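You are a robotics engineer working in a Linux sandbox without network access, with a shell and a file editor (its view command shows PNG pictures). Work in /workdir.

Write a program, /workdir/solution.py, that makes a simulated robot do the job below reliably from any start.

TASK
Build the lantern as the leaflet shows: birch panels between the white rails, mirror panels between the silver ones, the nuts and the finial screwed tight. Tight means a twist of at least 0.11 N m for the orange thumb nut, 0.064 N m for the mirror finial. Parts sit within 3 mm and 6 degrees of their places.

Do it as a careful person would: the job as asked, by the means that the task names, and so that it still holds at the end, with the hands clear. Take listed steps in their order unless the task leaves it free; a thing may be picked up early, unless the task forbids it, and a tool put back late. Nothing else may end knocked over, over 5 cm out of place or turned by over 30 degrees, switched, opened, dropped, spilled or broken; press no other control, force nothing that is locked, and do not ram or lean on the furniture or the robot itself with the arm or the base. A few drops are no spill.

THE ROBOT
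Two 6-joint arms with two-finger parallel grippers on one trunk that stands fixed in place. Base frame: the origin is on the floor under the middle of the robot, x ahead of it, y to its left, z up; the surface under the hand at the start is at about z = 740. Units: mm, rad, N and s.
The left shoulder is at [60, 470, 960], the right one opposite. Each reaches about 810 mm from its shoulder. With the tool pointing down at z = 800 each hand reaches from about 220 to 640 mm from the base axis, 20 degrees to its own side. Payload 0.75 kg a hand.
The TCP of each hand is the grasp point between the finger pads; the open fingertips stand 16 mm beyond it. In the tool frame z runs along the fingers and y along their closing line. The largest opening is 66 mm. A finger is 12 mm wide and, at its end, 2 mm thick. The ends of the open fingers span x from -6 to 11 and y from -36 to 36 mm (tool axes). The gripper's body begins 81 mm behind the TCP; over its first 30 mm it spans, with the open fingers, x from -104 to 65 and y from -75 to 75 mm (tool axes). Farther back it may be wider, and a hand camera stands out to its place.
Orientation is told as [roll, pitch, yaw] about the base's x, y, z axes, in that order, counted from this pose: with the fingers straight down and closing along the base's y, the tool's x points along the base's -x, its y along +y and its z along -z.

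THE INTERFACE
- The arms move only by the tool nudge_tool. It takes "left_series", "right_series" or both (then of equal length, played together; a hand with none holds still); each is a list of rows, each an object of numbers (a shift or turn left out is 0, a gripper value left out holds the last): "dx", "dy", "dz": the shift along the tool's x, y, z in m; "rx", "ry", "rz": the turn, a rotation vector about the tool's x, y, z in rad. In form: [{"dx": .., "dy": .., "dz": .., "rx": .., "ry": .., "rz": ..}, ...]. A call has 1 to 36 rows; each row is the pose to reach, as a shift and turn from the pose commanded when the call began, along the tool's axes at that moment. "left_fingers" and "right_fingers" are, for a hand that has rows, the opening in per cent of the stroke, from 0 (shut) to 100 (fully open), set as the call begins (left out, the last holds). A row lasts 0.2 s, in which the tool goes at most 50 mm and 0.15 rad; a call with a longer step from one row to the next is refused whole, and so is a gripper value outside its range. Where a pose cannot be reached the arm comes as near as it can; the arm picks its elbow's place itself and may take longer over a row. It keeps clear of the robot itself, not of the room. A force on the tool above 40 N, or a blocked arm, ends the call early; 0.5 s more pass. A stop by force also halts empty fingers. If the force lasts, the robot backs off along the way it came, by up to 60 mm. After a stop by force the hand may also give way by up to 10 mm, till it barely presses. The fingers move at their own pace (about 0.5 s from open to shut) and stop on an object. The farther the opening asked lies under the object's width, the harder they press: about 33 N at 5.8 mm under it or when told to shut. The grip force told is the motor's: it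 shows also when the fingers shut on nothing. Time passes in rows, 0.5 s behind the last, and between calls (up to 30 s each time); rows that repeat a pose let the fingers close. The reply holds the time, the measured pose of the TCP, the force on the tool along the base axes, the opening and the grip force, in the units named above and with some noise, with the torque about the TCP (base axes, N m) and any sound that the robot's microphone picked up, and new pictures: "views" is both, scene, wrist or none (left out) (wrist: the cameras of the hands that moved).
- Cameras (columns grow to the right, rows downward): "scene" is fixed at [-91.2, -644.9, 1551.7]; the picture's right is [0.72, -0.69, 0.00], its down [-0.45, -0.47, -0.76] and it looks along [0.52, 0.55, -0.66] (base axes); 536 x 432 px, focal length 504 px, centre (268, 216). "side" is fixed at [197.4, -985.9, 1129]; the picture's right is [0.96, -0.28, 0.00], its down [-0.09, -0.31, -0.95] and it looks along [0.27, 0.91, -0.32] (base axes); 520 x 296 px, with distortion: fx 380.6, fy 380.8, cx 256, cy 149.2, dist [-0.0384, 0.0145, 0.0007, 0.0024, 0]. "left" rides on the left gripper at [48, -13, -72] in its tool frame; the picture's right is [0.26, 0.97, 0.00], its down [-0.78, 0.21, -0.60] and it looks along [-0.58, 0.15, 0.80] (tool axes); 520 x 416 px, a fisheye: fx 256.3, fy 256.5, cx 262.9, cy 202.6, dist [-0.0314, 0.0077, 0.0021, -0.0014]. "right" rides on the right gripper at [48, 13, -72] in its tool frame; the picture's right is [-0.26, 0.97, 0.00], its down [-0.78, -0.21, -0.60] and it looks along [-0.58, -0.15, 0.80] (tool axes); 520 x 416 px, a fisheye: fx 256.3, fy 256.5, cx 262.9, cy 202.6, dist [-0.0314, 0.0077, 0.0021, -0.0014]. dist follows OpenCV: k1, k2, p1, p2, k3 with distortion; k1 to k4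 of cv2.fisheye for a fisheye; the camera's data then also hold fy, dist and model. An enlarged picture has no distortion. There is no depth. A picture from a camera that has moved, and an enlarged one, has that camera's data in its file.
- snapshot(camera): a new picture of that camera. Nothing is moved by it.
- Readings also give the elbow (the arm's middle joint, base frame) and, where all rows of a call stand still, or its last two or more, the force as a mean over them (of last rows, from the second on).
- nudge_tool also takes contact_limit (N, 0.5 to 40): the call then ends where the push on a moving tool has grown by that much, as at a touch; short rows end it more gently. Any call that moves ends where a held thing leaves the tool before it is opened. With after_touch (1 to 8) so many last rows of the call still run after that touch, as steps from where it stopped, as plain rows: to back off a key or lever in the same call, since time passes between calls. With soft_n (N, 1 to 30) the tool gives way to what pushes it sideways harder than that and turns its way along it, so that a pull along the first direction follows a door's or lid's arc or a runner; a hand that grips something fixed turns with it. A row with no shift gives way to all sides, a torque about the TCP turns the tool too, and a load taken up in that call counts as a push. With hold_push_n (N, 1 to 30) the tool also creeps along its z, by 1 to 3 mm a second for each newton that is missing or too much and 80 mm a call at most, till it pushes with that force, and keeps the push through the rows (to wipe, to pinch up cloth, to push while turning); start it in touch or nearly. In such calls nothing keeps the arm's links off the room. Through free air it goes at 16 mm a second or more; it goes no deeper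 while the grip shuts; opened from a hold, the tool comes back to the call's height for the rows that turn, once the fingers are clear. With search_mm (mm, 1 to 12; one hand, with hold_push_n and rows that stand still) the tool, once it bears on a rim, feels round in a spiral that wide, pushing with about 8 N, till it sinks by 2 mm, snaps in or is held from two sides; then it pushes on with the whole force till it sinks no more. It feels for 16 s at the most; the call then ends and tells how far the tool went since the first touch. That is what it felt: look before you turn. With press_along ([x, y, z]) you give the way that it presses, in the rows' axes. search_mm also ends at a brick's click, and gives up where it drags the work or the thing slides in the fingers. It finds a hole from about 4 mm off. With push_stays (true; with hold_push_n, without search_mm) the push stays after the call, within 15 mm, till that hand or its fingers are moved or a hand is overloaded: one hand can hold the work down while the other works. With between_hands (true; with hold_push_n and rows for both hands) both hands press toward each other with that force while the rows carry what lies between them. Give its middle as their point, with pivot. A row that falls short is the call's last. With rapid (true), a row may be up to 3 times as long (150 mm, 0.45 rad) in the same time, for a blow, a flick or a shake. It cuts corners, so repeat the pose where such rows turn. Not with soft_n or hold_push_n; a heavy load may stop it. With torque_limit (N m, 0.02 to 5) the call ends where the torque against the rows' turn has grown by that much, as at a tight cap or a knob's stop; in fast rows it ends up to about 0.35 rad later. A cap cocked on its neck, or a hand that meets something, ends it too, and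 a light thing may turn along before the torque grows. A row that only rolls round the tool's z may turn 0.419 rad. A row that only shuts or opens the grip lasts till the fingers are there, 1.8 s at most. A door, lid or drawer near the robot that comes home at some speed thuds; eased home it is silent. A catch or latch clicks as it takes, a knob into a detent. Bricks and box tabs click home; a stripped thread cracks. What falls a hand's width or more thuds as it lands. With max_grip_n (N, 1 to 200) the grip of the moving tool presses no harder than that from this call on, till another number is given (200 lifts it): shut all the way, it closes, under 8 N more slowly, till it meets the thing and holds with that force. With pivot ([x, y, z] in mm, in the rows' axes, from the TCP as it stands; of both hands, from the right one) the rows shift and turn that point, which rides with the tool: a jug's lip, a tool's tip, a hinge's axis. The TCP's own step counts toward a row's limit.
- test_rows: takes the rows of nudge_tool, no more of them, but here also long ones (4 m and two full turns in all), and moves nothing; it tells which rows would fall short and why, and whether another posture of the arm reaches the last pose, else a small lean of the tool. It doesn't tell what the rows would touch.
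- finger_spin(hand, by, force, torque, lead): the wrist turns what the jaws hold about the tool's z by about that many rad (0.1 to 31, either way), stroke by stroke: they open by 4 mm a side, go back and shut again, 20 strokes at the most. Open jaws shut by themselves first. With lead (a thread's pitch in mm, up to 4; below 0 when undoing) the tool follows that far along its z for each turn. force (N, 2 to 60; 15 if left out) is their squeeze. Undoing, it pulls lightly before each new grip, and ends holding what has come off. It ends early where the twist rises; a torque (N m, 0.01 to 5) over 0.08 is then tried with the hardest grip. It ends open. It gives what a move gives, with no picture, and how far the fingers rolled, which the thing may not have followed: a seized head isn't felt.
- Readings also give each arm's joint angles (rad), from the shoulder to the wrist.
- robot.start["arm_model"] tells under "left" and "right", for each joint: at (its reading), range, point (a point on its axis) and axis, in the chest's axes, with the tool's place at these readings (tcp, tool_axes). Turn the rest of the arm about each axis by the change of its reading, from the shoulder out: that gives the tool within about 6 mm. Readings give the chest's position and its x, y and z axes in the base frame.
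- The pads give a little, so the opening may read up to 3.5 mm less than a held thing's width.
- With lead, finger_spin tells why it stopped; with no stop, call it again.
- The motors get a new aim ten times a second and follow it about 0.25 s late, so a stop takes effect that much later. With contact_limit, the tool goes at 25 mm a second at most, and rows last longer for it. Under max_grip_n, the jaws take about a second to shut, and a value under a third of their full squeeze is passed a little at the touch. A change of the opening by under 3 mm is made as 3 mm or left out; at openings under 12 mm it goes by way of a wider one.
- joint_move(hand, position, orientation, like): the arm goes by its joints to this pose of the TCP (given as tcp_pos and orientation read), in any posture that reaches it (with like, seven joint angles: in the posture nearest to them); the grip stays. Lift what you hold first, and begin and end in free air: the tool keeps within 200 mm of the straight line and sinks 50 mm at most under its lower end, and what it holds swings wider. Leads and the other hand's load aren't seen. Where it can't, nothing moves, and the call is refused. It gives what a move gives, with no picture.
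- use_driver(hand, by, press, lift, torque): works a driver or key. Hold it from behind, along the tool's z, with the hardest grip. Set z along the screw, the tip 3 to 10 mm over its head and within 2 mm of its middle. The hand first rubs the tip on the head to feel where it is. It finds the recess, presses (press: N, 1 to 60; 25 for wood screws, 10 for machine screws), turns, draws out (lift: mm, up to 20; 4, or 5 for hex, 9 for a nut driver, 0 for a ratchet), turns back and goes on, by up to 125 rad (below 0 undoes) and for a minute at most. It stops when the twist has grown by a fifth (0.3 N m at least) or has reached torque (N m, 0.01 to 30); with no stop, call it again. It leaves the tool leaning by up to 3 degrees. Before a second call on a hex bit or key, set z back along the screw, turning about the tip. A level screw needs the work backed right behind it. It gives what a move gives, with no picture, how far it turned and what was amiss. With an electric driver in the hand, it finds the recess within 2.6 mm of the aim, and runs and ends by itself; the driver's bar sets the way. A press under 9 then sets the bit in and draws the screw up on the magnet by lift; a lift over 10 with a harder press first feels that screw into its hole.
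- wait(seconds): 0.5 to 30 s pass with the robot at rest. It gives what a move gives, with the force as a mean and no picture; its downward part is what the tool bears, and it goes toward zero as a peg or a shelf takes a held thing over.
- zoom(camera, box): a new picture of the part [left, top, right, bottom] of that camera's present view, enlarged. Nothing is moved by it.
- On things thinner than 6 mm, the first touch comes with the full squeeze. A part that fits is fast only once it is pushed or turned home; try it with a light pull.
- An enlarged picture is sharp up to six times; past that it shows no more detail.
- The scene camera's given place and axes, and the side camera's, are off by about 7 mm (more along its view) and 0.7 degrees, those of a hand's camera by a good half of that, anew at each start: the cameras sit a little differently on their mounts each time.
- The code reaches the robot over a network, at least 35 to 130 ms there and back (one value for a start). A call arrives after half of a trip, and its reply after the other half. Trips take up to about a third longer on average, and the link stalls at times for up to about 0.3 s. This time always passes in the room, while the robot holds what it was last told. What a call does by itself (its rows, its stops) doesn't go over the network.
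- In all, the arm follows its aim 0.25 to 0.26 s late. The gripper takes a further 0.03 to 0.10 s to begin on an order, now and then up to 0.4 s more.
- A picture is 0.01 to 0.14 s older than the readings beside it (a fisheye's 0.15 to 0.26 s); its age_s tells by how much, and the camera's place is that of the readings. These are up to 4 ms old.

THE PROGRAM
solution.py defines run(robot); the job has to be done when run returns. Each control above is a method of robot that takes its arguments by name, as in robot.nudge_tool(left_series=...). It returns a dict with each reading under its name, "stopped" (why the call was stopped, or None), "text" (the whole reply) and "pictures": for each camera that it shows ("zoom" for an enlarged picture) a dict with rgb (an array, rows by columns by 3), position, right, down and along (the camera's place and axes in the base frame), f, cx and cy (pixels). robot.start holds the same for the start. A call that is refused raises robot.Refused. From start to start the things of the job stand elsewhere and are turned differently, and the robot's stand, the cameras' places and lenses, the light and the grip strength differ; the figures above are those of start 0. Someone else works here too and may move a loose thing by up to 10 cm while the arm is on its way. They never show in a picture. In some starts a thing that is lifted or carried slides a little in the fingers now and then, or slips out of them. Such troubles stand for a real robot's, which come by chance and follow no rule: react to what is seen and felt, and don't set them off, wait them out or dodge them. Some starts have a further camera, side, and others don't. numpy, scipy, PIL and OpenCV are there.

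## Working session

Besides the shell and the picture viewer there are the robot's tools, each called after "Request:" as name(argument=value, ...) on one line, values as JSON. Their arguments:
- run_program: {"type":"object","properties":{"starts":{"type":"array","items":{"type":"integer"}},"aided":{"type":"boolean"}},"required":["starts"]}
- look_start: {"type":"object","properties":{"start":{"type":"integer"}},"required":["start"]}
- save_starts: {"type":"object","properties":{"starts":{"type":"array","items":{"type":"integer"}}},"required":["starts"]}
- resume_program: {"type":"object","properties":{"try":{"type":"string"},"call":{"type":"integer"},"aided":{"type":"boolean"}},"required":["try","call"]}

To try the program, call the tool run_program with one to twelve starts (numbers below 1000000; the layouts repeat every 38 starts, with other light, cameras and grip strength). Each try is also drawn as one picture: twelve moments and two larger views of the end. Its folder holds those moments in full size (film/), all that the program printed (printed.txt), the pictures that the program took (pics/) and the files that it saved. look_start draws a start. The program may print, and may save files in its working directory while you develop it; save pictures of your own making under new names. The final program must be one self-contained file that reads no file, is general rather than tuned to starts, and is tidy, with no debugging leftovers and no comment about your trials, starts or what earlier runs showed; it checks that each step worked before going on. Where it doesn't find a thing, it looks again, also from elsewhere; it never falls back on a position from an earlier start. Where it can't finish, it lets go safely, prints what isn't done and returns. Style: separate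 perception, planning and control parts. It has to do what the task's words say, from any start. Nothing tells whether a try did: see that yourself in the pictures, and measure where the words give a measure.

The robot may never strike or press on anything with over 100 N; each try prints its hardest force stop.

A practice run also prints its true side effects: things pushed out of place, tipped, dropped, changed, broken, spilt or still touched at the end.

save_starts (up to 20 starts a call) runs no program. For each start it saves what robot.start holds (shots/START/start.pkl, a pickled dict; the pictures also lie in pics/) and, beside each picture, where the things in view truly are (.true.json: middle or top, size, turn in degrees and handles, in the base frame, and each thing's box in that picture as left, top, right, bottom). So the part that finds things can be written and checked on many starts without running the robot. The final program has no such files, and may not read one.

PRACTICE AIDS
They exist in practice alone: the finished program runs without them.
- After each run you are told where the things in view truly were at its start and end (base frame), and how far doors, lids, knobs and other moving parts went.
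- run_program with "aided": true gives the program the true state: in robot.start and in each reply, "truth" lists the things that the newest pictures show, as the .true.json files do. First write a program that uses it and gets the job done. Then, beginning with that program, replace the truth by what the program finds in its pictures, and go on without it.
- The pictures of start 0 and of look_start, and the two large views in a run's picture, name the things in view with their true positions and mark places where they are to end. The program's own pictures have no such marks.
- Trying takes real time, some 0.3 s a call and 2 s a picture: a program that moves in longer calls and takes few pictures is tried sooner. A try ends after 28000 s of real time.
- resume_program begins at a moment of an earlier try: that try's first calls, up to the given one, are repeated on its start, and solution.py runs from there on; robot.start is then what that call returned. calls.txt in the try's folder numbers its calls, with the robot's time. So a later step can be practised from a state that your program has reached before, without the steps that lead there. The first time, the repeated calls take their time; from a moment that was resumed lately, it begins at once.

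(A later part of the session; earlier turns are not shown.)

```bash
cd /workdir; cat src/a_geometry.py src/b_robot.py
```

```text
"""Builds the lantern with two soft arms and their hand cameras.

The file has five parts: geometry, models (of the robot and of the kit),
perception, planning and control; the job itself is at the end.
Units are mm, rad, N and s. A pose is a 4 x 4 matrix; a twist is a shift and a
rotation vector in a pose's own axes.
"""
import copy
import itertools
from collections import namedtuple

import cv2
import numpy as np
from scipy.ndimage import gaussian_filter1d, maximum_filter
from scipy.spatial import ConvexHull

DEG = np.pi / 180


# ======================================================================
# Geometry
# ======================================================================

def shift(x=0., y=0., z=0.):
    return np.array([[1., 0, 0, x], [0, 1, 0, y], [0, 0, 1, z], [0, 0, 0, 1]])


def turn_x(angle):
    c, s = np.cos(angle), np.sin(angle)
    return np.array([[1., 0, 0, 0], [0, c, -s, 0], [0, s, c, 0], [0, 0, 0, 1]])


def turn_y(angle):
    c, s = np.cos(angle), np.sin(angle)
    return np.array([[c, 0, s, 0], [0, 1., 0, 0], [-s, 0, c, 0], [0, 0, 0, 1]])


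def turn_z(angle):
    c, s = np.cos(angle), np.sin(angle)
    return np.array([[c, -s, 0, 0], [s, c, 0, 0], [0, 0, 1., 0], [0, 0, 0, 1]])


def from_twist(twist):
    pose = shift(*twist[:3])
    pose[:3, :3] = cv2.Rodrigues(np.array(twist[3:], float))[0]
    return pose


def to_twist(pose):
    """The shift and the rotation vector of a pose, exact also for tiny turns."""
    r = pose[:3, :3]
    sine = np.array([r[2, 1] - r[1, 2], r[0, 2] - r[2, 0], r[1, 0] - r[0, 1]]) / 2
    size, cosine = np.linalg.norm(sine), (np.trace(r) - 1) / 2
    if cosine < -0.999:
        return np.r_[pose[:3, 3], cv2.Rodrigues(r.copy())[0].ravel()]
    return np.r_[pose[:3, 3], sine * np.arctan2(size, cosine) / max(size, 1e-12)]


def inverse(pose):
    result = np.eye(4)
    result[:3, :3] = pose[:3, :3].T
    result[:3, 3] = -pose[:3, :3].T @ pose[:3, 3]
    return result


def adjoint(pose):
    """Carries a twist from a pose's own axes to those that the pose is given in."""
    result = np.zeros((6, 6))
    result[:3, :3] = result[3:, 3:] = pose[:3, :3]
    result[:3, 3:] = np.cross(pose[:3, 3], pose[:3, :3].T).T
    return result


def carry(pose, cov):
    """Carries the covariance of a twist as `adjoint` carries the twist."""
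    a = adjoint(pose)
    return a @ cov @ a.T


def spread(shifts, turns):
    """The covariance of a twist from its deviations in mm and in degrees."""
    return np.diag(np.r_[np.ones(3) * shifts, np.ones(3) * turns * DEG] ** 2)


def apply(pose, points):
    return np.asarray(points, float) @ pose[:3, :3].T + pose[:3, 3]


def blend(start, end, share):
    return start @ from_twist(to_twist(inverse(start) @ end) * share)


def gap(a, b):
    """How far two poses are apart: distance and angle."""
    twist = to_twist(inverse(a) @ b)
    return np.linalg.norm(twist[:3]), np.linalg.norm(twist[3:])


def heading(vector):
    return np.arctan2(vector[1], vector[0])


def corners(count, radius, z, start=0.):
    angles = start + np.arange(count) * 2 * np.pi / count
    return np.c_[radius * np.cos(angles), radius * np.sin(angles), np.full(count, float(z))]


def prism(count, radius, low, high, start=0.):
    return np.vstack([corners(count, radius, low, start), corners(count, radius, high, start)])


def box(xs, ys, zs):
    return np.array(list(itertools.product(xs, ys, zs)), float)


def surface(hull, step=5.):
    """Points spread over a convex body's surface."""
    points = []
    for a, b, c in hull[ConvexHull(hull).simplices]:
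        count = int(max(np.linalg.norm([a - b, b - c, c - a], axis=1)) / step * 2) + 1
        u, v = np.mgrid[:count + 1, :count + 1].reshape(2, -1, 1) / count
        points.append((a + u * (b - a) + v * (c - a))[(u + v).ravel() < 1.001])
    points = np.vstack([hull, *points])
    return points[np.unique(np.floor(points / step), axis=0, return_index=True)[1]]


class Solids:
    """A set of convex bodies, each given by its corners and kept as its planes."""

    def __init__(self, planes, points):
        self.planes, self.points = planes, points

    @classmethod
    def of(cls, hulls):
        return cls.join([cls(np.unique(ConvexHull(h).equations.round(4), axis=0)[None], h) for h in hulls])

    @classmethod
    def join(cls, sets):
        slots = np.arange(max(s.planes.shape[1] for s in sets))
        return cls(np.concatenate([s.planes[:, slots % s.planes.shape[1]] for s in sets]),
                   np.vstack([s.points for s in sets]))

    def at(self, pose):
        return Solids(self.planes @ inverse(pose), apply(pose, self.points))

    def grown(self, margin):
        return Solids(self.planes - [0, 0, 0, margin], self.points)

    def distance(self, points):
        """A lower bound of each point's distance from the nearest body."""
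        heights = self.planes.reshape(-1, 4) @ np.c_[points, np.ones(len(points))].T
        return heights.reshape(*self.planes.shape[:2], -1).max(1).min(0)

    def hide(self, eye, points):
        """Which of the points lie behind a body, seen from the eye."""
        start = (self.planes @ np.r_[eye, 1.]).astype(np.float32)[..., None]
        rate = (self.planes[..., :3] @ (points - eye).T).astype(np.float32)
        cross = -start / np.where(np.abs(rate) < 1e-6, 1e-6, rate)
        enter = np.where(rate <= -1e-6, cross, 0).max(1)
        leave = np.where(rate > -1e-6, cross, 1).min(1)
        return ((enter < np.minimum(leave, 1)) & (enter > 0)).any(0)


# ======================================================================
# Models: the robot
# ======================================================================

SIDES = ("left", "right")
SIGN = {"left": -1., "right": 1.}
SHOULDER = {side: np.array([60., -470 * SIGN[side], 960]) for side in SIDES}
ELBOW_OFFSET, LINK, HAND = 59.55, 300., 199.8
JOINT_LOW = np.array([-2.9, -1.7, 0.5, -2.9, 0.25, -2.9])
JOINT_HIGH = np.array([2.9, 1.17, 2.8, 2.9, 2.1, 2.9])
TOOL_DOWN = np.diag([-1., 1., -1., 1.])
STROKE = 66.
FINGERTIP = 18.5


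def lean(azimuth, tilt, roll=0.):
    """The tool's orientation with the fingers tilted from straight down toward an azimuth."""
    return turn_z(azimuth) @ turn_y(-tilt) @ TOOL_DOWN @ turn_z(roll)


def chain(side, q):
    """The joints' axes, a point on each, and the pose of the tool."""
    sign = SIGN[side]
    steps = (turn_z(sign * q[0]), turn_y(q[1]), shift(ELBOW_OFFSET, 0, LINK) @ turn_y(q[2]),
             shift(z=LINK) @ turn_z(sign * q[3]), turn_y(q[4]), turn_z(sign * q[5]))
    pose, axes, points = shift(*SHOULDER[side]), [], []
    for step, column in zip(steps, (2, 1, 1, 2, 1, 2)):
        pose = pose @ step
        axes.append(pose[:3, column] * (sign if column == 2 else 1))
        points.append(pose[:3, 3])
    return np.array(axes), np.array(points), pose @ shift(z=HAND)


def forward(side, q):
    return chain(side, q)[2]


def jacobian(side, q):
    """The tool's twist, in its own axes, for a turn of each joint."""
    axes, points, tool = chain(side, q)
    return np.r_[(np.cross(axes, tool[:3, 3] - points) @ tool[:3, :3]).T, (axes @ tool[:3, :3]).T]


def backward(side, tool):
    """The joint angles for a pose of the tool, elbow up; None out of reach."""
    wrist = tool[:3, 3] - HAND * tool[:3, 2] - SHOULDER[side]
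    upper, kink = np.hypot(ELBOW_OFFSET, LINK), np.arctan2(ELBOW_OFFSET, LINK)
    cosine = (wrist @ wrist - upper ** 2 - LINK ** 2) / (2 * upper * LINK)
    if abs(cosine) > 1:
        return None
    bend, waist = np.arccos(cosine), heading(wrist)
    shoulder = (np.arctan2(np.hypot(*wrist[:2]), wrist[2]) - kink
                - np.arctan2(LINK * np.sin(bend), upper + LINK * cosine))
    rest = (turn_z(waist) @ turn_y(shoulder + bend + kink)).T @ tool
    sign = SIGN[side]
    return np.array([sign * waist, shoulder, bend + kink, sign * heading(rest[:2, 2]),
                     np.arccos(np.clip(rest[2, 2], -1, 1)), sign * np.arctan2(rest[2, 1], -rest[2, 0])])


def weight_torques(side, q):
    """The torque (N m) that the arm's own weight puts on each joint."""
    axes, points, tool = chain(side, q)
    elbow, wrist = points[2], points[3]
    masses = np.array([0, 0.8, 0.35, 0.4, 0.15, 0.55])
    centres = np.array([points[0], (points[0] + elbow) / 2, elbow + (wrist - elbow) / 3,
                        elbow + (wrist - elbow) * 5 / 6, apply(tool, [0, 0, -147]), apply(tool, [-10, 0, -95])])
    beyond = np.cumsum(masses[::-1])[::-1, None]
    moments = np.cumsum((masses[:, None] * centres)[::-1], axis=0)[::-1] - beyond * points
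    return 9.81e-3 * (moments[:, 0] * axes[:, 1] - moments[:, 1] * axes[:, 0])


def camera_mount(side):
    """Where a hand's camera is meant to sit in the tool's axes."""
    sign = SIGN[side]
    mount = shift(48.5, 13 * sign, -72)
    mount[:3, :3] = [[-.2549 * sign, -.776, -.5771], [.967, -.2038 * sign, -.153 * sign], [0, -.597, .8022]]
    u, _, v = np.linalg.svd(mount[:3, :3])
    mount[:3, :3] = u @ v
    return mount


FINGER_HULLS = [np.vstack([box((-2, 8), (0, 2), (FINGERTIP,)), box((-23.5, 20.5), (5.5, 28), (-43,))]),
                np.vstack([box((-24, 20), (2, 28), (-81, -41)), box((30,), (2, 28), (-64, -52))])]
PALM_HULLS = {side: [box((-35, 30), (-75, 75), (-110, -81)),
                     box((30, 66), (13 * SIGN[side] - 13, 13 * SIGN[side] + 13), (-102, -76)),
                     box((-112, -30), (-25, 25), (-147, -98)),
                     box((-35, 35), (-45, 45), (-235, -110))] for side in SIDES}
FINGER = Solids.of(FINGER_HULLS)
PALM = {side: Solids.of(PALM_HULLS[side]) for side in SIDES}
FINGER_SKIN = np.vstack([surface(hull, 10.) for hull in FINGER_HULLS])
PALM_SKIN = {side: np.vstack([surface(hull, 14.) for hull in PALM_HULLS[side]]) for side in SIDES}


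def fingers(opening):
    one = FINGER.at(shift(y=opening / 2))
    return Solids.join([one, one.at(np.diag([1., -1, 1, 1]))])


def hand_solids(side, opening):
    return Solids.join([fingers(opening), PALM[side]])


def hand_skin(side, opening):
    one = FINGER_SKIN + [0, opening / 2, 0]
    return np.vstack([one, one * [1, -1, 1], PALM_SKIN[side]])
```

```bash
cd /workdir; cat src/k_control.py src/l_arm.py
```

```text
# ======================================================================
# Control: the arms
# ======================================================================

class Link:
    """Passes calls on to the robot and keeps the newest readings."""

    def __init__(self, robot):
        self.robot, self.reply = robot, robot.start

    def call(self, name, **arguments):
        reply = getattr(self.robot, name)(**arguments)
        if "left_tcp_pos" in reply:
            self.reply = reply
        return reply

    def pose(self, side):
        roll, pitch, yaw = self.reply[side + "_orientation"]
        return shift(*self.reply[side + "_tcp_pos"]) @ turn_z(yaw) @ turn_y(pitch) @ turn_x(roll) @ TOOL_DOWN

    def joints(self, side):
        """The joints' readings, refined by the reading of the tool's pose."""
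        q = np.delete(self.reply[side + "_joint angles"], 2)
        weights = 1 / np.r_[[0.17] * 3, [0.8e-3] * 3]
        slopes = jacobian(side, q) * weights[:, None]
        miss = to_twist(inverse(forward(side, q)) @ self.pose(side)) * weights
        return q + np.linalg.solve(slopes.T @ slopes + np.eye(6) / 0.6e-3 ** 2, slopes.T @ miss)


class Play:
    """How far each joint rests from its command: it sags, and friction holds it back.

    `bearing` is 1 or -1 for a joint that is being dragged one way or the other. What the rough
    model misses is learnt on the way, by a small Kalman filter for each joint.
    """

    SAG = np.array([0, 3.0, 2.2, 6., 6., 6.]) * 1e-3
    FRICTION = np.array([2.8, 3., 9., 4., 4., 5.]) * 1e-3
    FRICTION_UNDER_LOAD = np.array([0, 1.7, 0, 0, 0, 0]) * 1e-3
    TAKE_UP = 1.2e-3

    def __init__(self, side):
        self.side, self.bearing = side, np.zeros(6)
        self.learnt = np.zeros((6, 2))
        self.cov = np.tile(np.diag([3e-3, 2e-3]) ** 2, (6, 1, 1))

    def lag(self, q):
        torques = weight_torques(self.side, q)
        friction = self.FRICTION + self.FRICTION_UNDER_LOAD * np.abs(torques) + self.learnt[:, 1]
        return self.SAG * torques + self.learnt[:, 0] - self.bearing * friction

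    def command(self, previous, q):
        """The command that takes the joints on from one posture to the next."""
        self.bearing = np.clip(self.bearing + (q - previous) / self.TAKE_UP, -1, 1)
        self.doubt(np.abs(q - previous).max() * 4e-5)
        return q - self.lag(q)

    def doubt(self, variance):
        self.cov += np.diag([1., 0.15]) * variance * (self.cov[:, :1, :1] < 3e-3 ** 2 + 10 * variance)

    def learn(self, miss, noise):
        for joint in np.flatnonzero(np.abs(self.bearing) == 1):
            slope, cov = np.array([1., -self.bearing[joint]]), self.cov[joint]
            gain = cov @ slope / (slope @ cov @ slope + noise ** 2)
            self.learnt[joint] += gain * miss[joint]
            self.cov[joint] = cov - np.outer(gain, slope @ cov)


class Drive:
    """Moves one arm so that its joints' readings follow a path."""

    ROW_TIME = 0.2

    def __init__(self, link, side):
        self.link, self.side, self.play = link, side, Play(side)
        self.goal = self.q
        self.aim = link.pose(side)

    @property
    def q(self):
        return self.link.joints(self.side)

    @property
    def opening(self):
        return self.link.reply[self.side + "_gripper_width"]

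    def restart(self, q):
        """Commands a posture outright, so that the command is known again. For free air."""
        self.play.bearing[:] = 0
        self.goal, self.aim = q, forward(self.side, q - self.play.lag(q))
        r = self.aim @ TOOL_DOWN
        orientation = [np.arctan2(r[2, 1], r[2, 2]), -np.arcsin(r[2, 0]), np.arctan2(r[1, 0], r[0, 0])]
        self.link.call("joint_move", hand=self.side, position=self.aim[:3, 3].tolist(),
                       orientation=[float(angle) for angle in orientation], like=np.insert(q, 2, 0).tolist())

    def timed(self, path, speed):
        """One posture a row along a path, gently gaining and losing speed."""
        path = np.array([self.goal] + list(path))
        path = np.vstack([path[:1]] + [np.linspace(a, b, 2 + int(np.abs(b - a).max() / 0.08))[1:]
                                       for a, b in zip(path, path[1:])])
        tools = [forward(self.side, q) for q in path]
        steps = np.c_[[gap(a, b) for a, b in zip(tools, tools[1:])], np.abs(np.diff(path, axis=0)).max(1)]
        limits = np.array([speed, min(0.68, speed / 120), min(1.1, speed / 50)]) * self.ROW_TIME
        rows = np.r_[0, np.cumsum((steps / limits).max(1) + 1e-9)]
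        for count in itertools.count(max(1, int(rows[-1]))):
            middles = np.arange(count) + 0.5
            paces = np.minimum(1, np.minimum(middles / 1.5, (count - middles) / 2))
            if paces.sum() >= rows[-1]:
                marks = np.cumsum(paces) / paces.sum() * rows[-1]
                return list(np.array([np.interp(marks, rows, column) for column in path.T]).T)

    def send(self, postures, opening=None, **options):
        """Plays one posture a row. Returns the last reply; after a stop the rest is left out."""
        aims = [self.aim]
        for q in postures:
            aim = forward(self.side, self.play.command(self.goal, q))
            parts = int(max(np.array(gap(aims[-1], aim)) / [49, 0.147])) + 1
            aims += [blend(aims[-1], aim, part / parts) for part in range(1, parts + 1)]
            self.goal = q
        if opening is not None:
            options[self.side + "_fingers"] = float(np.clip(100 * opening / STROKE, 0, 100))
        aims.pop(0)
        while aims:
            twists = [to_twist(inverse(self.aim) @ aim) for aim in aims[:36]]
            twists = list(itertools.takewhile(lambda twist: np.linalg.norm(twist[3:]) < 2.9, twists))
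            rows = [dict(zip(("dx", "dy", "dz", "rx", "ry", "rz"), (twist / [1e3, 1e3, 1e3, 1, 1, 1]).tolist()))
                    for twist in twists]
            reply = self.link.call("nudge_tool", **{self.side + "_series": rows}, **options)
            self.aim, aims = aims[len(rows) - 1], aims[len(rows):]
            if reply["stopped"]:
                self.resume()
                break
        return reply

    def resume(self):
        """Takes up the count after the robot has moved or stopped by itself."""
        self.play.bearing[:] = 0
        self.play.doubt(5e-3 ** 2)
        self.goal = self.q
        self.aim = forward(self.side, self.goal - self.play.lag(self.goal))

    def follow(self, path, speed=220., rest=0, free=True, **options):
        """Follows a path of postures, and rests for some rows. In `free` air it learns the play."""
        postures = self.timed(path, speed)
        reply = self.send(postures + postures[-1:] * rest, **options)
        if free and not reply["stopped"]:
            self.play.learn(self.q - self.goal, 0.4e-3 if speed <= 40 else 4e-3)
        return reply


class Arm:
    """One arm with its hand and camera, working in the world's axes."""

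    SLOW = 30.

    def __init__(self, link, side, world):
        self.link, self.side, self.world = link, side, world
        self.drive = Drive(link, side)
        self.lens = View(link.robot.start["pictures"][side])
        self.other = self.load = None

    @property
    def calibration(self):
        return self.world.calibration

    @property
    def tool(self):
        return self.calibration.tool(self.side, self.drive.q)

    @property
    def goal(self):
        return self.calibration.tool(self.side, self.drive.goal)

    @property
    def hand(self):
        return Hand(self.side, self.drive.q, self.drive.opening, self.load)

    def room(self, *without, alone=False):
        return self.world.room(self.side, None if alone else self.other.hand, without)

    def readings(self, tool):
        q = self.calibration.readings(self.side, tool)
        if q is None:
            raise Trouble("a pose is out of reach")
        return q

    def line(self, *tools):
        """The postures along straight lines through poses of the tool."""
        path = []
        for start, end in zip((self.goal, *tools), tools):
            count = int(max(np.array(gap(start, end)) / [8, 0.05])) + 1
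            path += [self.readings(blend(start, end, step / count)) for step in range(1, count + 1)]
        return path

    def glide(self, *tools, **options):
        return self.drive.follow(self.line(*tools), **options)

    def travel(self, q, opening=None, **options):
        """Goes to a posture by a free way."""
        widest = max(self.drive.opening, opening or 0)
        route = self.room().route(self.drive.goal, q, widest, self.load)
        if route is None:
            raise Trouble("no free way for the %s arm" % self.side)
        reply = self.drive.follow(route, opening=opening, **options)
        if reply["stopped"]:
            raise Trouble("the %s arm was stopped on its way" % self.side)
        return reply

    def settle(self, tool, point, tolerance=0.45, tries=3, way=(0, 0, -1)):
        """Brings a point of the hand exactly to its place, every joint ready to go on along `way`.

        Each joint comes up from the side that it will keep moving to, so that its friction is
        taken up. Returns by how much the point is off across that way.
        """
        way = np.array(way, float)
        q, back = self.readings(tool), self.readings(shift(*-5 * way) @ tool)
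        onward = np.where(q >= back, 1., -1.)
        run_up = q - onward * np.maximum(np.abs(q - back), 3.5e-3)
        for _ in range(tries):
            postures = self.drive.timed([run_up - onward * 3e-3], 80.)
            self.drive.send(postures + [run_up] + list(np.linspace(run_up, q, 4)[1:]))
            self.drive.play.learn(self.drive.q - q, 0.4e-3)
            miss = apply(self.tool, point) - apply(tool, point)
            miss = np.linalg.norm(miss - way * (miss @ way))
            note("settle", self.side, miss, (self.drive.q - q) * 1e3, onward)
            if miss < tolerance:
                break
        return miss

    def _view(self, picture):
        q = self.drive.q
        tool = self.calibration.tool(self.side, q)
        blockers = [fingers(self.drive.opening).grown(1.5).at(tool),
                    hand_solids(self.other.side, self.other.drive.opening).grown(1.5).at(self.other.tool)]
        view = View(picture, tool @ self.calibration.mount[self.side], self.calibration.camera_cov(self.side, q),
                    Solids.join(blockers))
        view.side, view.q = self.side, q
        return view

    def wide_picture(self):
        return self.link.call("snapshot", camera=self.side)["pictures"][self.side]

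    def wide_view(self):
        return self._view(self.wide_picture())

    def close_view(self, points):
        """An enlarged view that takes in the given points, as far as the camera can."""
        pixels = self.lens.pixels(apply(inverse(self.calibration.camera(self.side, self.drive.q)), points))
        size = np.array(self.lens.rgb.shape[1::-1])
        low, high = np.clip(pixels.min(0), 0, size), np.clip(pixels.max(0), 0, size)
        half = np.clip((high - low).max() / 2 + 6, 42, size.min() / 2)
        middle = np.clip((low + high) / 2, half, size - half)
        frame = np.r_[middle - half, middle + half].tolist()
        return self._view(self.link.call("zoom", camera=self.side, box=frame)["pictures"]["zoom"])
```

```bash
cd /workdir; cat src/c_edges.py src/d_kit.py src/e_vision.py src/f_calibration.py
```

```text
# ======================================================================
# Models: edges
#
# An edge point is a row of place (3), tangent (3), outward direction (3) and
# shade: 1 where the thing is brighter than what lies outside, -1 where it is
# darker, 0 where it may be either.
# ======================================================================

def line(start, end, outward, shade=0, step=3.):
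    start, end = np.array(start, float), np.array(end, float)
    length = np.linalg.norm(end - start)
    count = max(2, int(round(length / step)))
    places = start + np.outer((np.arange(count) + 0.7) / (count + 0.4), end - start)
    return np.c_[places, np.tile(np.r_[(end - start) / length, outward, shade], (count, 1))]


def circle(radius, z, shade=0, count=24):
    """The rim of a disc or, with a negative radius, of a hole."""
    out = corners(count, 1., 0., np.pi / count)
    return np.c_[out * abs(radius) + [0, 0, z], -out[:, 1], out[:, 0], out[:, 2],
                 out * np.sign(radius), np.full(count, shade)]


def polygon(points, shade=0, step=3., hole=False):
    """The rim of a level face whose corners go anticlockwise."""
    return np.vstack([line(a, b, np.cross(b - a, [0, 0, -1 if hole else 1]) / np.linalg.norm(b - a), shade, step)
                      for a, b in zip(points, np.roll(points, -1, axis=0))])


def flanks(eye, radius, low, high, shade=0, centre=(0., 0.), step=3.):
    """The two outlines of an upright cylinder as an eye sees them."""
    away = np.array(centre) - eye[:2]
    half = np.arccos(min(radius / np.linalg.norm(away), 0.99))
    outs = [np.array([np.cos(a), np.sin(a)]) for a in (heading(-away) + half, heading(-away) - half)]
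    return np.vstack([line((*(centre + radius * o), low), (*(centre + radius * o), high), (*o, 0), shade, step)
                      for o in outs])


def moved(edges, pose):
    turn = pose[:3, :3].T
    return np.c_[apply(pose, edges[:, :3]), edges[:, 3:6] @ turn, edges[:, 6:9] @ turn, edges[:, 9]]


def finger_edges(opening):
    """The outline of both fingers' ends as the hand's own camera sees it."""
    upper, lower = np.array([7.8, 0.68, FINGERTIP]), np.array([-1.58, 0., FINGERTIP - 2.33])
    one = np.vstack([line(upper, upper + (6.95, 16.16, -36), (0, 1, .3), -1, 2.),
                     line(lower, lower + (-12.96, 3.56, -36), (-1, -1, 0), -1, 2.),
                     line(upper, lower, (0, -1, .5), -1, 2.)])
    one = moved(one, shift(y=opening / 2))
    return np.vstack([one, moved(one, np.diag([1., -1, 1, 1]))])


# ======================================================================
# Models: the kit
#
# A part's axes have their origin in the middle of its underside. The base's
# are the world's: side k faces k * 60 degrees, and rod k stands 30 degrees
# further on. The even rods are the long, threaded ones.
# ======================================================================

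SCALE = 1.008
PLATE_RADIUS, PLATE_TOP = 83. * SCALE, 14.
RAILS = np.array([(49.59, 53.37), (58.52, 62.32)]) * SCALE
SLOT = RAILS.mean()
RAIL_HALF, RAIL_TOP = 20.97 * SCALE, 14 + 11.5 * SCALE
RING, RING_TOP = np.array([21.98, 25.9]) * SCALE, 14 + 8.73 * SCALE
ROD_CIRCLE, ROD_RADIUS = 64.61 * SCALE, 3.
ROD_TOPS = (14 + 111.2 * SCALE, 14 + 50.46 * SCALE) * 3
RODS = corners(6, ROD_CIRCLE, 0., 30 * DEG)


class Model:
    """A thing's shape: convex bodies, lasting edges, and upright cylinders whose outlines show."""

    def __init__(self, hulls, edges, cylinders=()):
        self.solids = Solids.of(hulls) if hulls else None
        self.skin = np.vstack([surface(h) for h in hulls]) if hulls else None
        self.lasting, self.cylinders = np.vstack(edges), cylinders

    def edges(self, eye):
        return np.vstack([self.lasting] + [flanks(eye, **cylinder) for cylinder in self.cylinders])


def rail_hulls(side):
    return [apply(turn_z(side * 60 * DEG), box(rail, (-RAIL_HALF, RAIL_HALF), (PLATE_TOP, RAIL_TOP)))
            for rail in RAILS]


def rod_outline(rod, low=PLATE_TOP + 12, high=None):
    return dict(radius=ROD_RADIUS, low=low, high=high or ROD_TOPS[rod] - 2, centre=RODS[rod, :2], step=6.)


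def base_model(rods):
    hulls = [prism(6, PLATE_RADIUS, 0, PLATE_TOP, 30 * DEG), prism(12, RING[1], PLATE_TOP, RING_TOP)]
    edges = [circle(-RING[0], RING_TOP, 1, 36), circle(RING[1], RING_TOP, 1, 36),
             polygon(corners(6, PLATE_RADIUS, PLATE_TOP, 30 * DEG), step=6.)]
    for side in range(6):
        hulls += rail_hulls(side)
        for near, far in RAILS:
            top = np.array([(near, -RAIL_HALF), (far, -RAIL_HALF), (far, RAIL_HALF), (near, RAIL_HALF)])
            edges.append(moved(polygon(np.c_[top, [RAIL_TOP] * 4], 1, 5.), turn_z(side * 60 * DEG)))
        if rods:
            hulls.append(prism(6, ROD_RADIUS, PLATE_TOP, ROD_TOPS[side]) + RODS[side])
    return Model(hulls, edges, [rod_outline(rod) for rod in range(6) if rods])


BASE, BARE_BASE = base_model(rods=True), base_model(rods=False)


# ======================================================================
# Perception: pictures, and fitting a model's edges to them
# ======================================================================

class View:
    """A picture with its camera's pose, that pose's covariance and what may hide things in it."""

    FISHEYE_EDGE = 1.03

    def __init__(self, picture, pose=None, cov=None, blockers=None):
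        self.rgb = cv2.GaussianBlur(picture["rgb"].astype(np.float32), (0, 0), 0.7)
        self.focal = np.array([picture["f"], picture.get("fy", picture["f"])])
        self.centre = np.array([picture["cx"], picture["cy"]]) - 0.5
        self.bend = picture["dist"] if picture.get("model") == "fisheye" else None
        self.pose, self.cov, self.blockers = pose, cov, blockers

    @property
    def eye(self):
        return self.pose[:3, 3]

    def among(self, solids):
        """The same view with more that may hide things."""
        view = copy.copy(self)
        view.blockers = Solids.join([self.blockers, solids])
        return view

    def pixels(self, local):
        """Where points given in the camera's axes lie in the picture."""
        if self.bend is None:
            return local[..., :2] / np.maximum(local[..., 2:], 1e-3) * self.focal + self.centre
        radius = np.maximum(np.hypot(local[..., 0], local[..., 1]), 1e-9)
        angle = np.arctan2(radius, local[..., 2])
        bent = angle * np.polyval([*self.bend[3::-1], 1.], angle ** 2)
        return local[..., :2] * (bent / radius)[..., None] * self.focal + self.centre

    def covers(self, pixels, margin=4):
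        size = np.array(self.rgb.shape[1::-1])
        inside = ((pixels > margin) & (pixels < size - 1 - margin)).all(-1)
        if self.bend is not None:
            inside &= np.linalg.norm((pixels - self.centre) / self.focal, axis=-1) < self.FISHEYE_EDGE
        return inside

    def sample(self, pixels):
        pixels = np.clip(pixels, -9, 9999).astype(np.float32)
        return cv2.remap(self.rgb, pixels[..., 0], pixels[..., 1], cv2.INTER_LINEAR,
                         borderMode=cv2.BORDER_REPLICATE)

    def sees(self, points):
        seen = self.covers(self.pixels(apply(inverse(self.pose), points)))
        if self.blockers is not None and seen.any():
            seen[seen] = ~self.blockers.hide(self.eye, points[seen])
        return seen

    def colours(self, points):
        """The colours at those of the points that are in sight."""
        points = points[self.sees(points)]
        if not len(points):
            return np.zeros((0, 3))
        return self.sample(self.pixels(apply(inverse(self.pose), points))[None])[0]


class Trace:
    """How strong an edge there is along the normal of each of a model's edge points."""

    STEP = 0.5

    def __init__(self, view, pose, edges, cov, least=2.):
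        to_camera = inverse(view.pose) @ pose
        local, turn = apply(to_camera, edges[:, :3]), to_camera[:3, :3]
        self.pixels = view.pixels(local)
        rates = np.stack([view.pixels(local + 0.01 * axis) - self.pixels for axis in turn.T], 2) / 0.01
        along = np.einsum("nij,nj->ni", rates, edges[:, 3:6])
        along /= np.linalg.norm(along, axis=1, keepdims=True) + 1e-9
        normal = along[:, ::-1] * [1, -1]
        normal *= np.where(np.einsum("ni,nij,nj->n", normal, rates, edges[:, 6:9]) < 0, -1, 1)[:, None]
        slope = np.einsum("ni,nij->nj", normal, rates)
        self.normal = normal
        self.jacobian = np.c_[slope, np.cross(edges[:, :3], slope)]
        self.scale = np.median(np.linalg.norm(slope, axis=1))
        deviation = np.sqrt(np.einsum("ni,ij,nj->n", self.jacobian, cov, self.jacobian))
        self.reach = float(np.clip(3 * np.percentile(deviation, 90), least, 60))
        steps = np.arange(-np.ceil(self.reach) - 1.5, np.ceil(self.reach) + 1.6, self.STEP)
        spots = self.pixels[:, None] + steps[:, None] * normal[:, None]
        colours = sum(view.sample(spots + aside * along[:, None]) for aside in (-1.5, 0, 1.5)) / 3
        drop, shade = colours[:, :-2] - colours[:, 2:], edges[:, 9:]
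        contrast = np.where(shade == 0, np.sqrt((drop ** 2).mean(2)), drop @ np.float32([.5, .3, .2]) * shade)
        brightness = colours[:, 1:-1].mean(2)
        self.strength = np.maximum(contrast, 0) * np.sqrt(150 / (brightness + 30))
        self.offsets = steps[1:-1]

    def appeal(self, blur):
        """Between 0 and 1 for each point and offset: is there an edge about here?"""
        score = self.strength ** 2 / (self.strength ** 2 + 7. ** 2)
        width = max(1, int(blur / self.STEP))
        score = gaussian_filter1d(maximum_filter(score, (1, width)), blur / self.STEP / 2, axis=1)
        return score - score.mean(1, keepdims=True)

    def nearest(self):
        """The offset and the weight of the most likely edge for each point."""
        left, middle, right = self.strength[:, :-2], self.strength[:, 1:-1], self.strength[:, 2:]
        peaks = (middle >= left) & (middle > right) & (middle > 2.5)
        offsets = self.offsets[1:-1]
        score = np.where(peaks, np.sqrt(middle) * np.exp(-0.5 * (offsets / (0.7 * self.reach)) ** 2), 0)
        best = np.arange(len(score)), score.argmax(1)
        curve = np.minimum(left[best] - 2 * middle[best] + right[best], -1e-6)
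        offset = offsets[best[1]] + np.clip(0.5 * (left[best] - right[best]) / curve, -1, 1) * self.STEP
        return offset, np.where(score[best] > 0, np.minimum(middle[best] / 12, 1), 0)


Fit = namedtuple("Fit", "pose cov information match count")


def visible_edges(model, pose, view):
    eye = apply(inverse(pose), view.eye)
    edges = model.edges(eye)
    if model.solids is not None:
        edges = edges[~model.solids.grown(-0.4).hide(eye, edges[:, :3])]
    return edges[view.sees(apply(pose, edges[:, :3]))]


def best_twist(traces, cov):
    """The twist under which the edges are best met, by a sampling search that narrows down."""
    random = np.random.default_rng(0)
    prior = np.linalg.inv(cov)
    mean, scatter = np.zeros(6), cov * 1.5
    for share in (5, 7, 10, 14, 20):
        twists = mean + random.standard_normal((500, 6)) @ np.linalg.cholesky(scatter).T
        twists[0] = mean
        score = -0.5 * np.einsum("ni,ij,nj->n", twists, prior, twists)
        for trace in traces:
            appeal = trace.appeal(max(1.5, trace.reach / share))
            columns = np.rint((trace.jacobian @ twists.T - trace.offsets[0]) / trace.STEP).astype(int)
            columns = np.clip(columns, 0, appeal.shape[1] - 1)
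            score += 0.4 * np.take_along_axis(appeal, columns, 1).sum(0)
        best = twists[np.argsort(-score)[:25]]
        mean, scatter = best[:8].mean(0), np.cov(best.T) * 1.3 + scatter * 0.08
    return mean


def fit(model, guess, cov, views):
    """The pose near a guess at which a model's edges lie best on the views' edges.

    Each view's camera may be off by its own covariance. The result also tells the share of
    the edge points in sight that met an edge, and how many there were.
    """
    prior = np.linalg.inv(cov)
    shown = [(view, visible_edges(model, guess, view)) for view in views]
    shown = [(view, edges) for view, edges in shown if len(edges) >= 6]
    if not shown:
        return Fit(guess, cov, np.zeros((6, 6)), 0., 0)
    doubts = [carry(inverse(guess) @ view.pose, view.cov) + spread(1e-3, 1e-4) for view, _ in shown]
    traces = [Trace(view, guess, edges, cov + doubt, 4.) for (view, edges), doubt in zip(shown, doubts)]
    pose = guess @ from_twist(best_twist(traces, cov))
    widest = max(trace.reach for trace in traces)
    own = [np.zeros(6) for _ in shown]
    for round_, reach in enumerate((np.clip(widest / 5, 3.5, 8), 3.5, 2.5, 2.)):
        if round_ in (0, 2):
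            sights = [visible_edges(model, pose, view) for view, _ in shown]
        found = []
        for index, (view, _) in enumerate(shown):
            if len(sights[index]):
                trace = Trace(view, pose @ from_twist(own[index]), sights[index], np.zeros((6, 6)), reach)
                offset, weight = trace.nearest()
                found.append((index, trace, offset + trace.jacobian @ own[index], weight))
        step, away = np.zeros(6), to_twist(inverse(guess) @ pose)
        for tolerance in (reach / 2, reach / 3, reach / 4):
            information, pull, couplings = np.zeros((6, 6)), np.zeros(6), []
            for index, trace, offset, weight in found:
                noise = max(tolerance, 0.5, 0.12 * trace.scale)
                rest = offset - trace.jacobian @ (step + own[index])
                weighted = trace.jacobian.T * (0.3 * weight / noise ** 2 / (1 + (rest / noise) ** 2 / 2) ** 2)
                hessian, gradient = weighted @ trace.jacobian, weighted @ offset
                gain = np.linalg.inv(hessian + np.linalg.inv(doubts[index]))
                information += hessian - hessian @ gain @ hessian
                pull += gradient - hessian @ gain @ gradient
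                couplings.append((index, gain @ gradient, gain @ hessian))
            step = np.linalg.solve(information + prior, pull - prior @ away)
            for index, alone, shared in couplings:
                own[index] = alone - shared @ step
        pose = pose @ from_twist(step)
    met = [(weight > 0.25) & (np.abs(offset - trace.jacobian @ (step + own[index])) < max(0.9, 0.25 * trace.scale))
           for index, trace, offset, weight in found]
    met = np.concatenate(met) if met else np.zeros(1)
    information = (information + information.T) / 2
    return Fit(pose, np.linalg.inv(information + prior), information, met.mean(), len(met))


# ======================================================================
# Perception: where the hands and their cameras truly are
# ======================================================================

class Calibration:
    """Links the joints' readings to the world, whose axes are those of the lantern's base.

    For each arm it holds the readings' offsets, how far the links sag under their weight and
    how the camera sits; and it holds where the base stands. All follow by least squares from
    pictures of the base and of the fingers.
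    """

    SAG = np.array([0., -0.8e-3, 0., 0., 0., 0.])
    ARM_DOUBT = np.r_[[0.06] * 6, 1e-5, 1e-3, 1.5e-3, 4e-3, 4e-3, 1e-5, [5.] * 3, [0.5 * DEG] * 3]
    BASE_DOUBT = np.array([60., 60., 4., 10 * DEG])
    JOINT_NOISE = 0.8e-3

    def __init__(self, base):
        arm = np.r_[np.zeros(6), self.SAG, np.zeros(6)]
        self.start = np.r_[arm, arm, base[:3, 3], heading(base[:2, 0])]
        self.prior = np.diag(np.r_[self.ARM_DOUBT, self.ARM_DOUBT, self.BASE_DOUBT] ** -2.)
        self.base_sights, self.finger_sights = [], []
        self._adopt(self.start.copy(), np.linalg.inv(self.prior))

    def _adopt(self, values, cov):
        self.values, self.cov = values, cov
        self.root = inverse(shift(*values[36:39]) @ turn_z(values[39]))
        self.mount = {side: camera_mount(side) @ from_twist(values[self._slots(side)][12:]) for side in SIDES}

    @staticmethod
    def _slots(side):
        return slice(0, 18) if side == "left" else slice(18, 36)

    def _error(self, side, q):
        values = self.values[self._slots(side)]
        return values[:6] + values[6:12] * weight_torques(side, q)

    def tool(self, side, q):
        return self.root @ forward(side, q + self._error(side, q))

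    def camera(self, side, q):
        return self.tool(side, q) @ self.mount[side]

    def shoulder(self, side):
        return apply(self.root, SHOULDER[side])

    def readings(self, side, tool):
        """The joints' readings with which the tool truly is at a pose; None if there are none."""
        true = backward(side, inverse(self.root) @ tool)
        if true is None:
            return None
        return true - self._error(side, true - self.values[self._slots(side)][:6])

    def _linearised(self, side, q):
        """The camera's pose, how its twist follows the values, and the noise of that twist."""
        camera = self.camera(side, q)
        joints = adjoint(inverse(self.mount[side])) @ jacobian(side, q + self._error(side, q))
        slopes = np.zeros((6, len(self.values)))
        slopes[:, self._slots(side)] = np.c_[joints, joints * weight_torques(side, q), np.eye(6)]
        to_camera = adjoint(inverse(camera))
        slopes[:, 36:39] = -to_camera[:, :3] @ self.root[:3, :3]
        slopes[:, 39] = -to_camera[:, 5]
        return camera, slopes, joints @ joints.T * self.JOINT_NOISE ** 2 + spread(0.15, 0.03)

    def camera_cov(self, side, q):
        _, slopes, noise = self._linearised(side, q)
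        return slopes @ self.cov @ slopes.T + noise

    def saw_base(self, side, q, camera, information):
        """Takes in a camera's pose in the world, with the information of its twist."""
        self.base_sights.append((side, q, camera, information))
        self.solve()

    def saw_fingers(self, side, mount, information):
        self.finger_sights.append((side, mount, information))
        self.solve()

    def solve(self):
        for _ in range(6):
            hessian, gradient = self.prior.copy(), self.prior @ (self.start - self.values)
            terms = []
            for side, q, seen, information in self.base_sights:
                camera, slopes, noise = self._linearised(side, q)
                terms.append((to_twist(inverse(camera) @ seen), slopes, information, noise))
            for side, seen, information in self.finger_sights:
                slopes = np.zeros((6, len(self.values)))
                slopes[:, self._slots(side)][:, 12:] = np.eye(6)
                terms.append((to_twist(inverse(self.mount[side]) @ seen), slopes, information, spread(0.1, 0.1)))
            for miss, slopes, information, noise in terms:
                weight = np.linalg.solve(np.eye(6) + information @ noise, information)
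                unexplained = np.linalg.solve(np.eye(6) + weight @ slopes @ self.cov @ slopes.T, weight)
                weight = weight / (1 + miss @ unexplained @ miss / 30)
                hessian += slopes.T @ weight @ slopes
                gradient += slopes.T @ weight @ miss
            step = np.linalg.solve(hessian, gradient)
            self._adopt(self.values + step, np.linalg.inv(hessian))
            if step @ hessian @ step < 4:
                break
```

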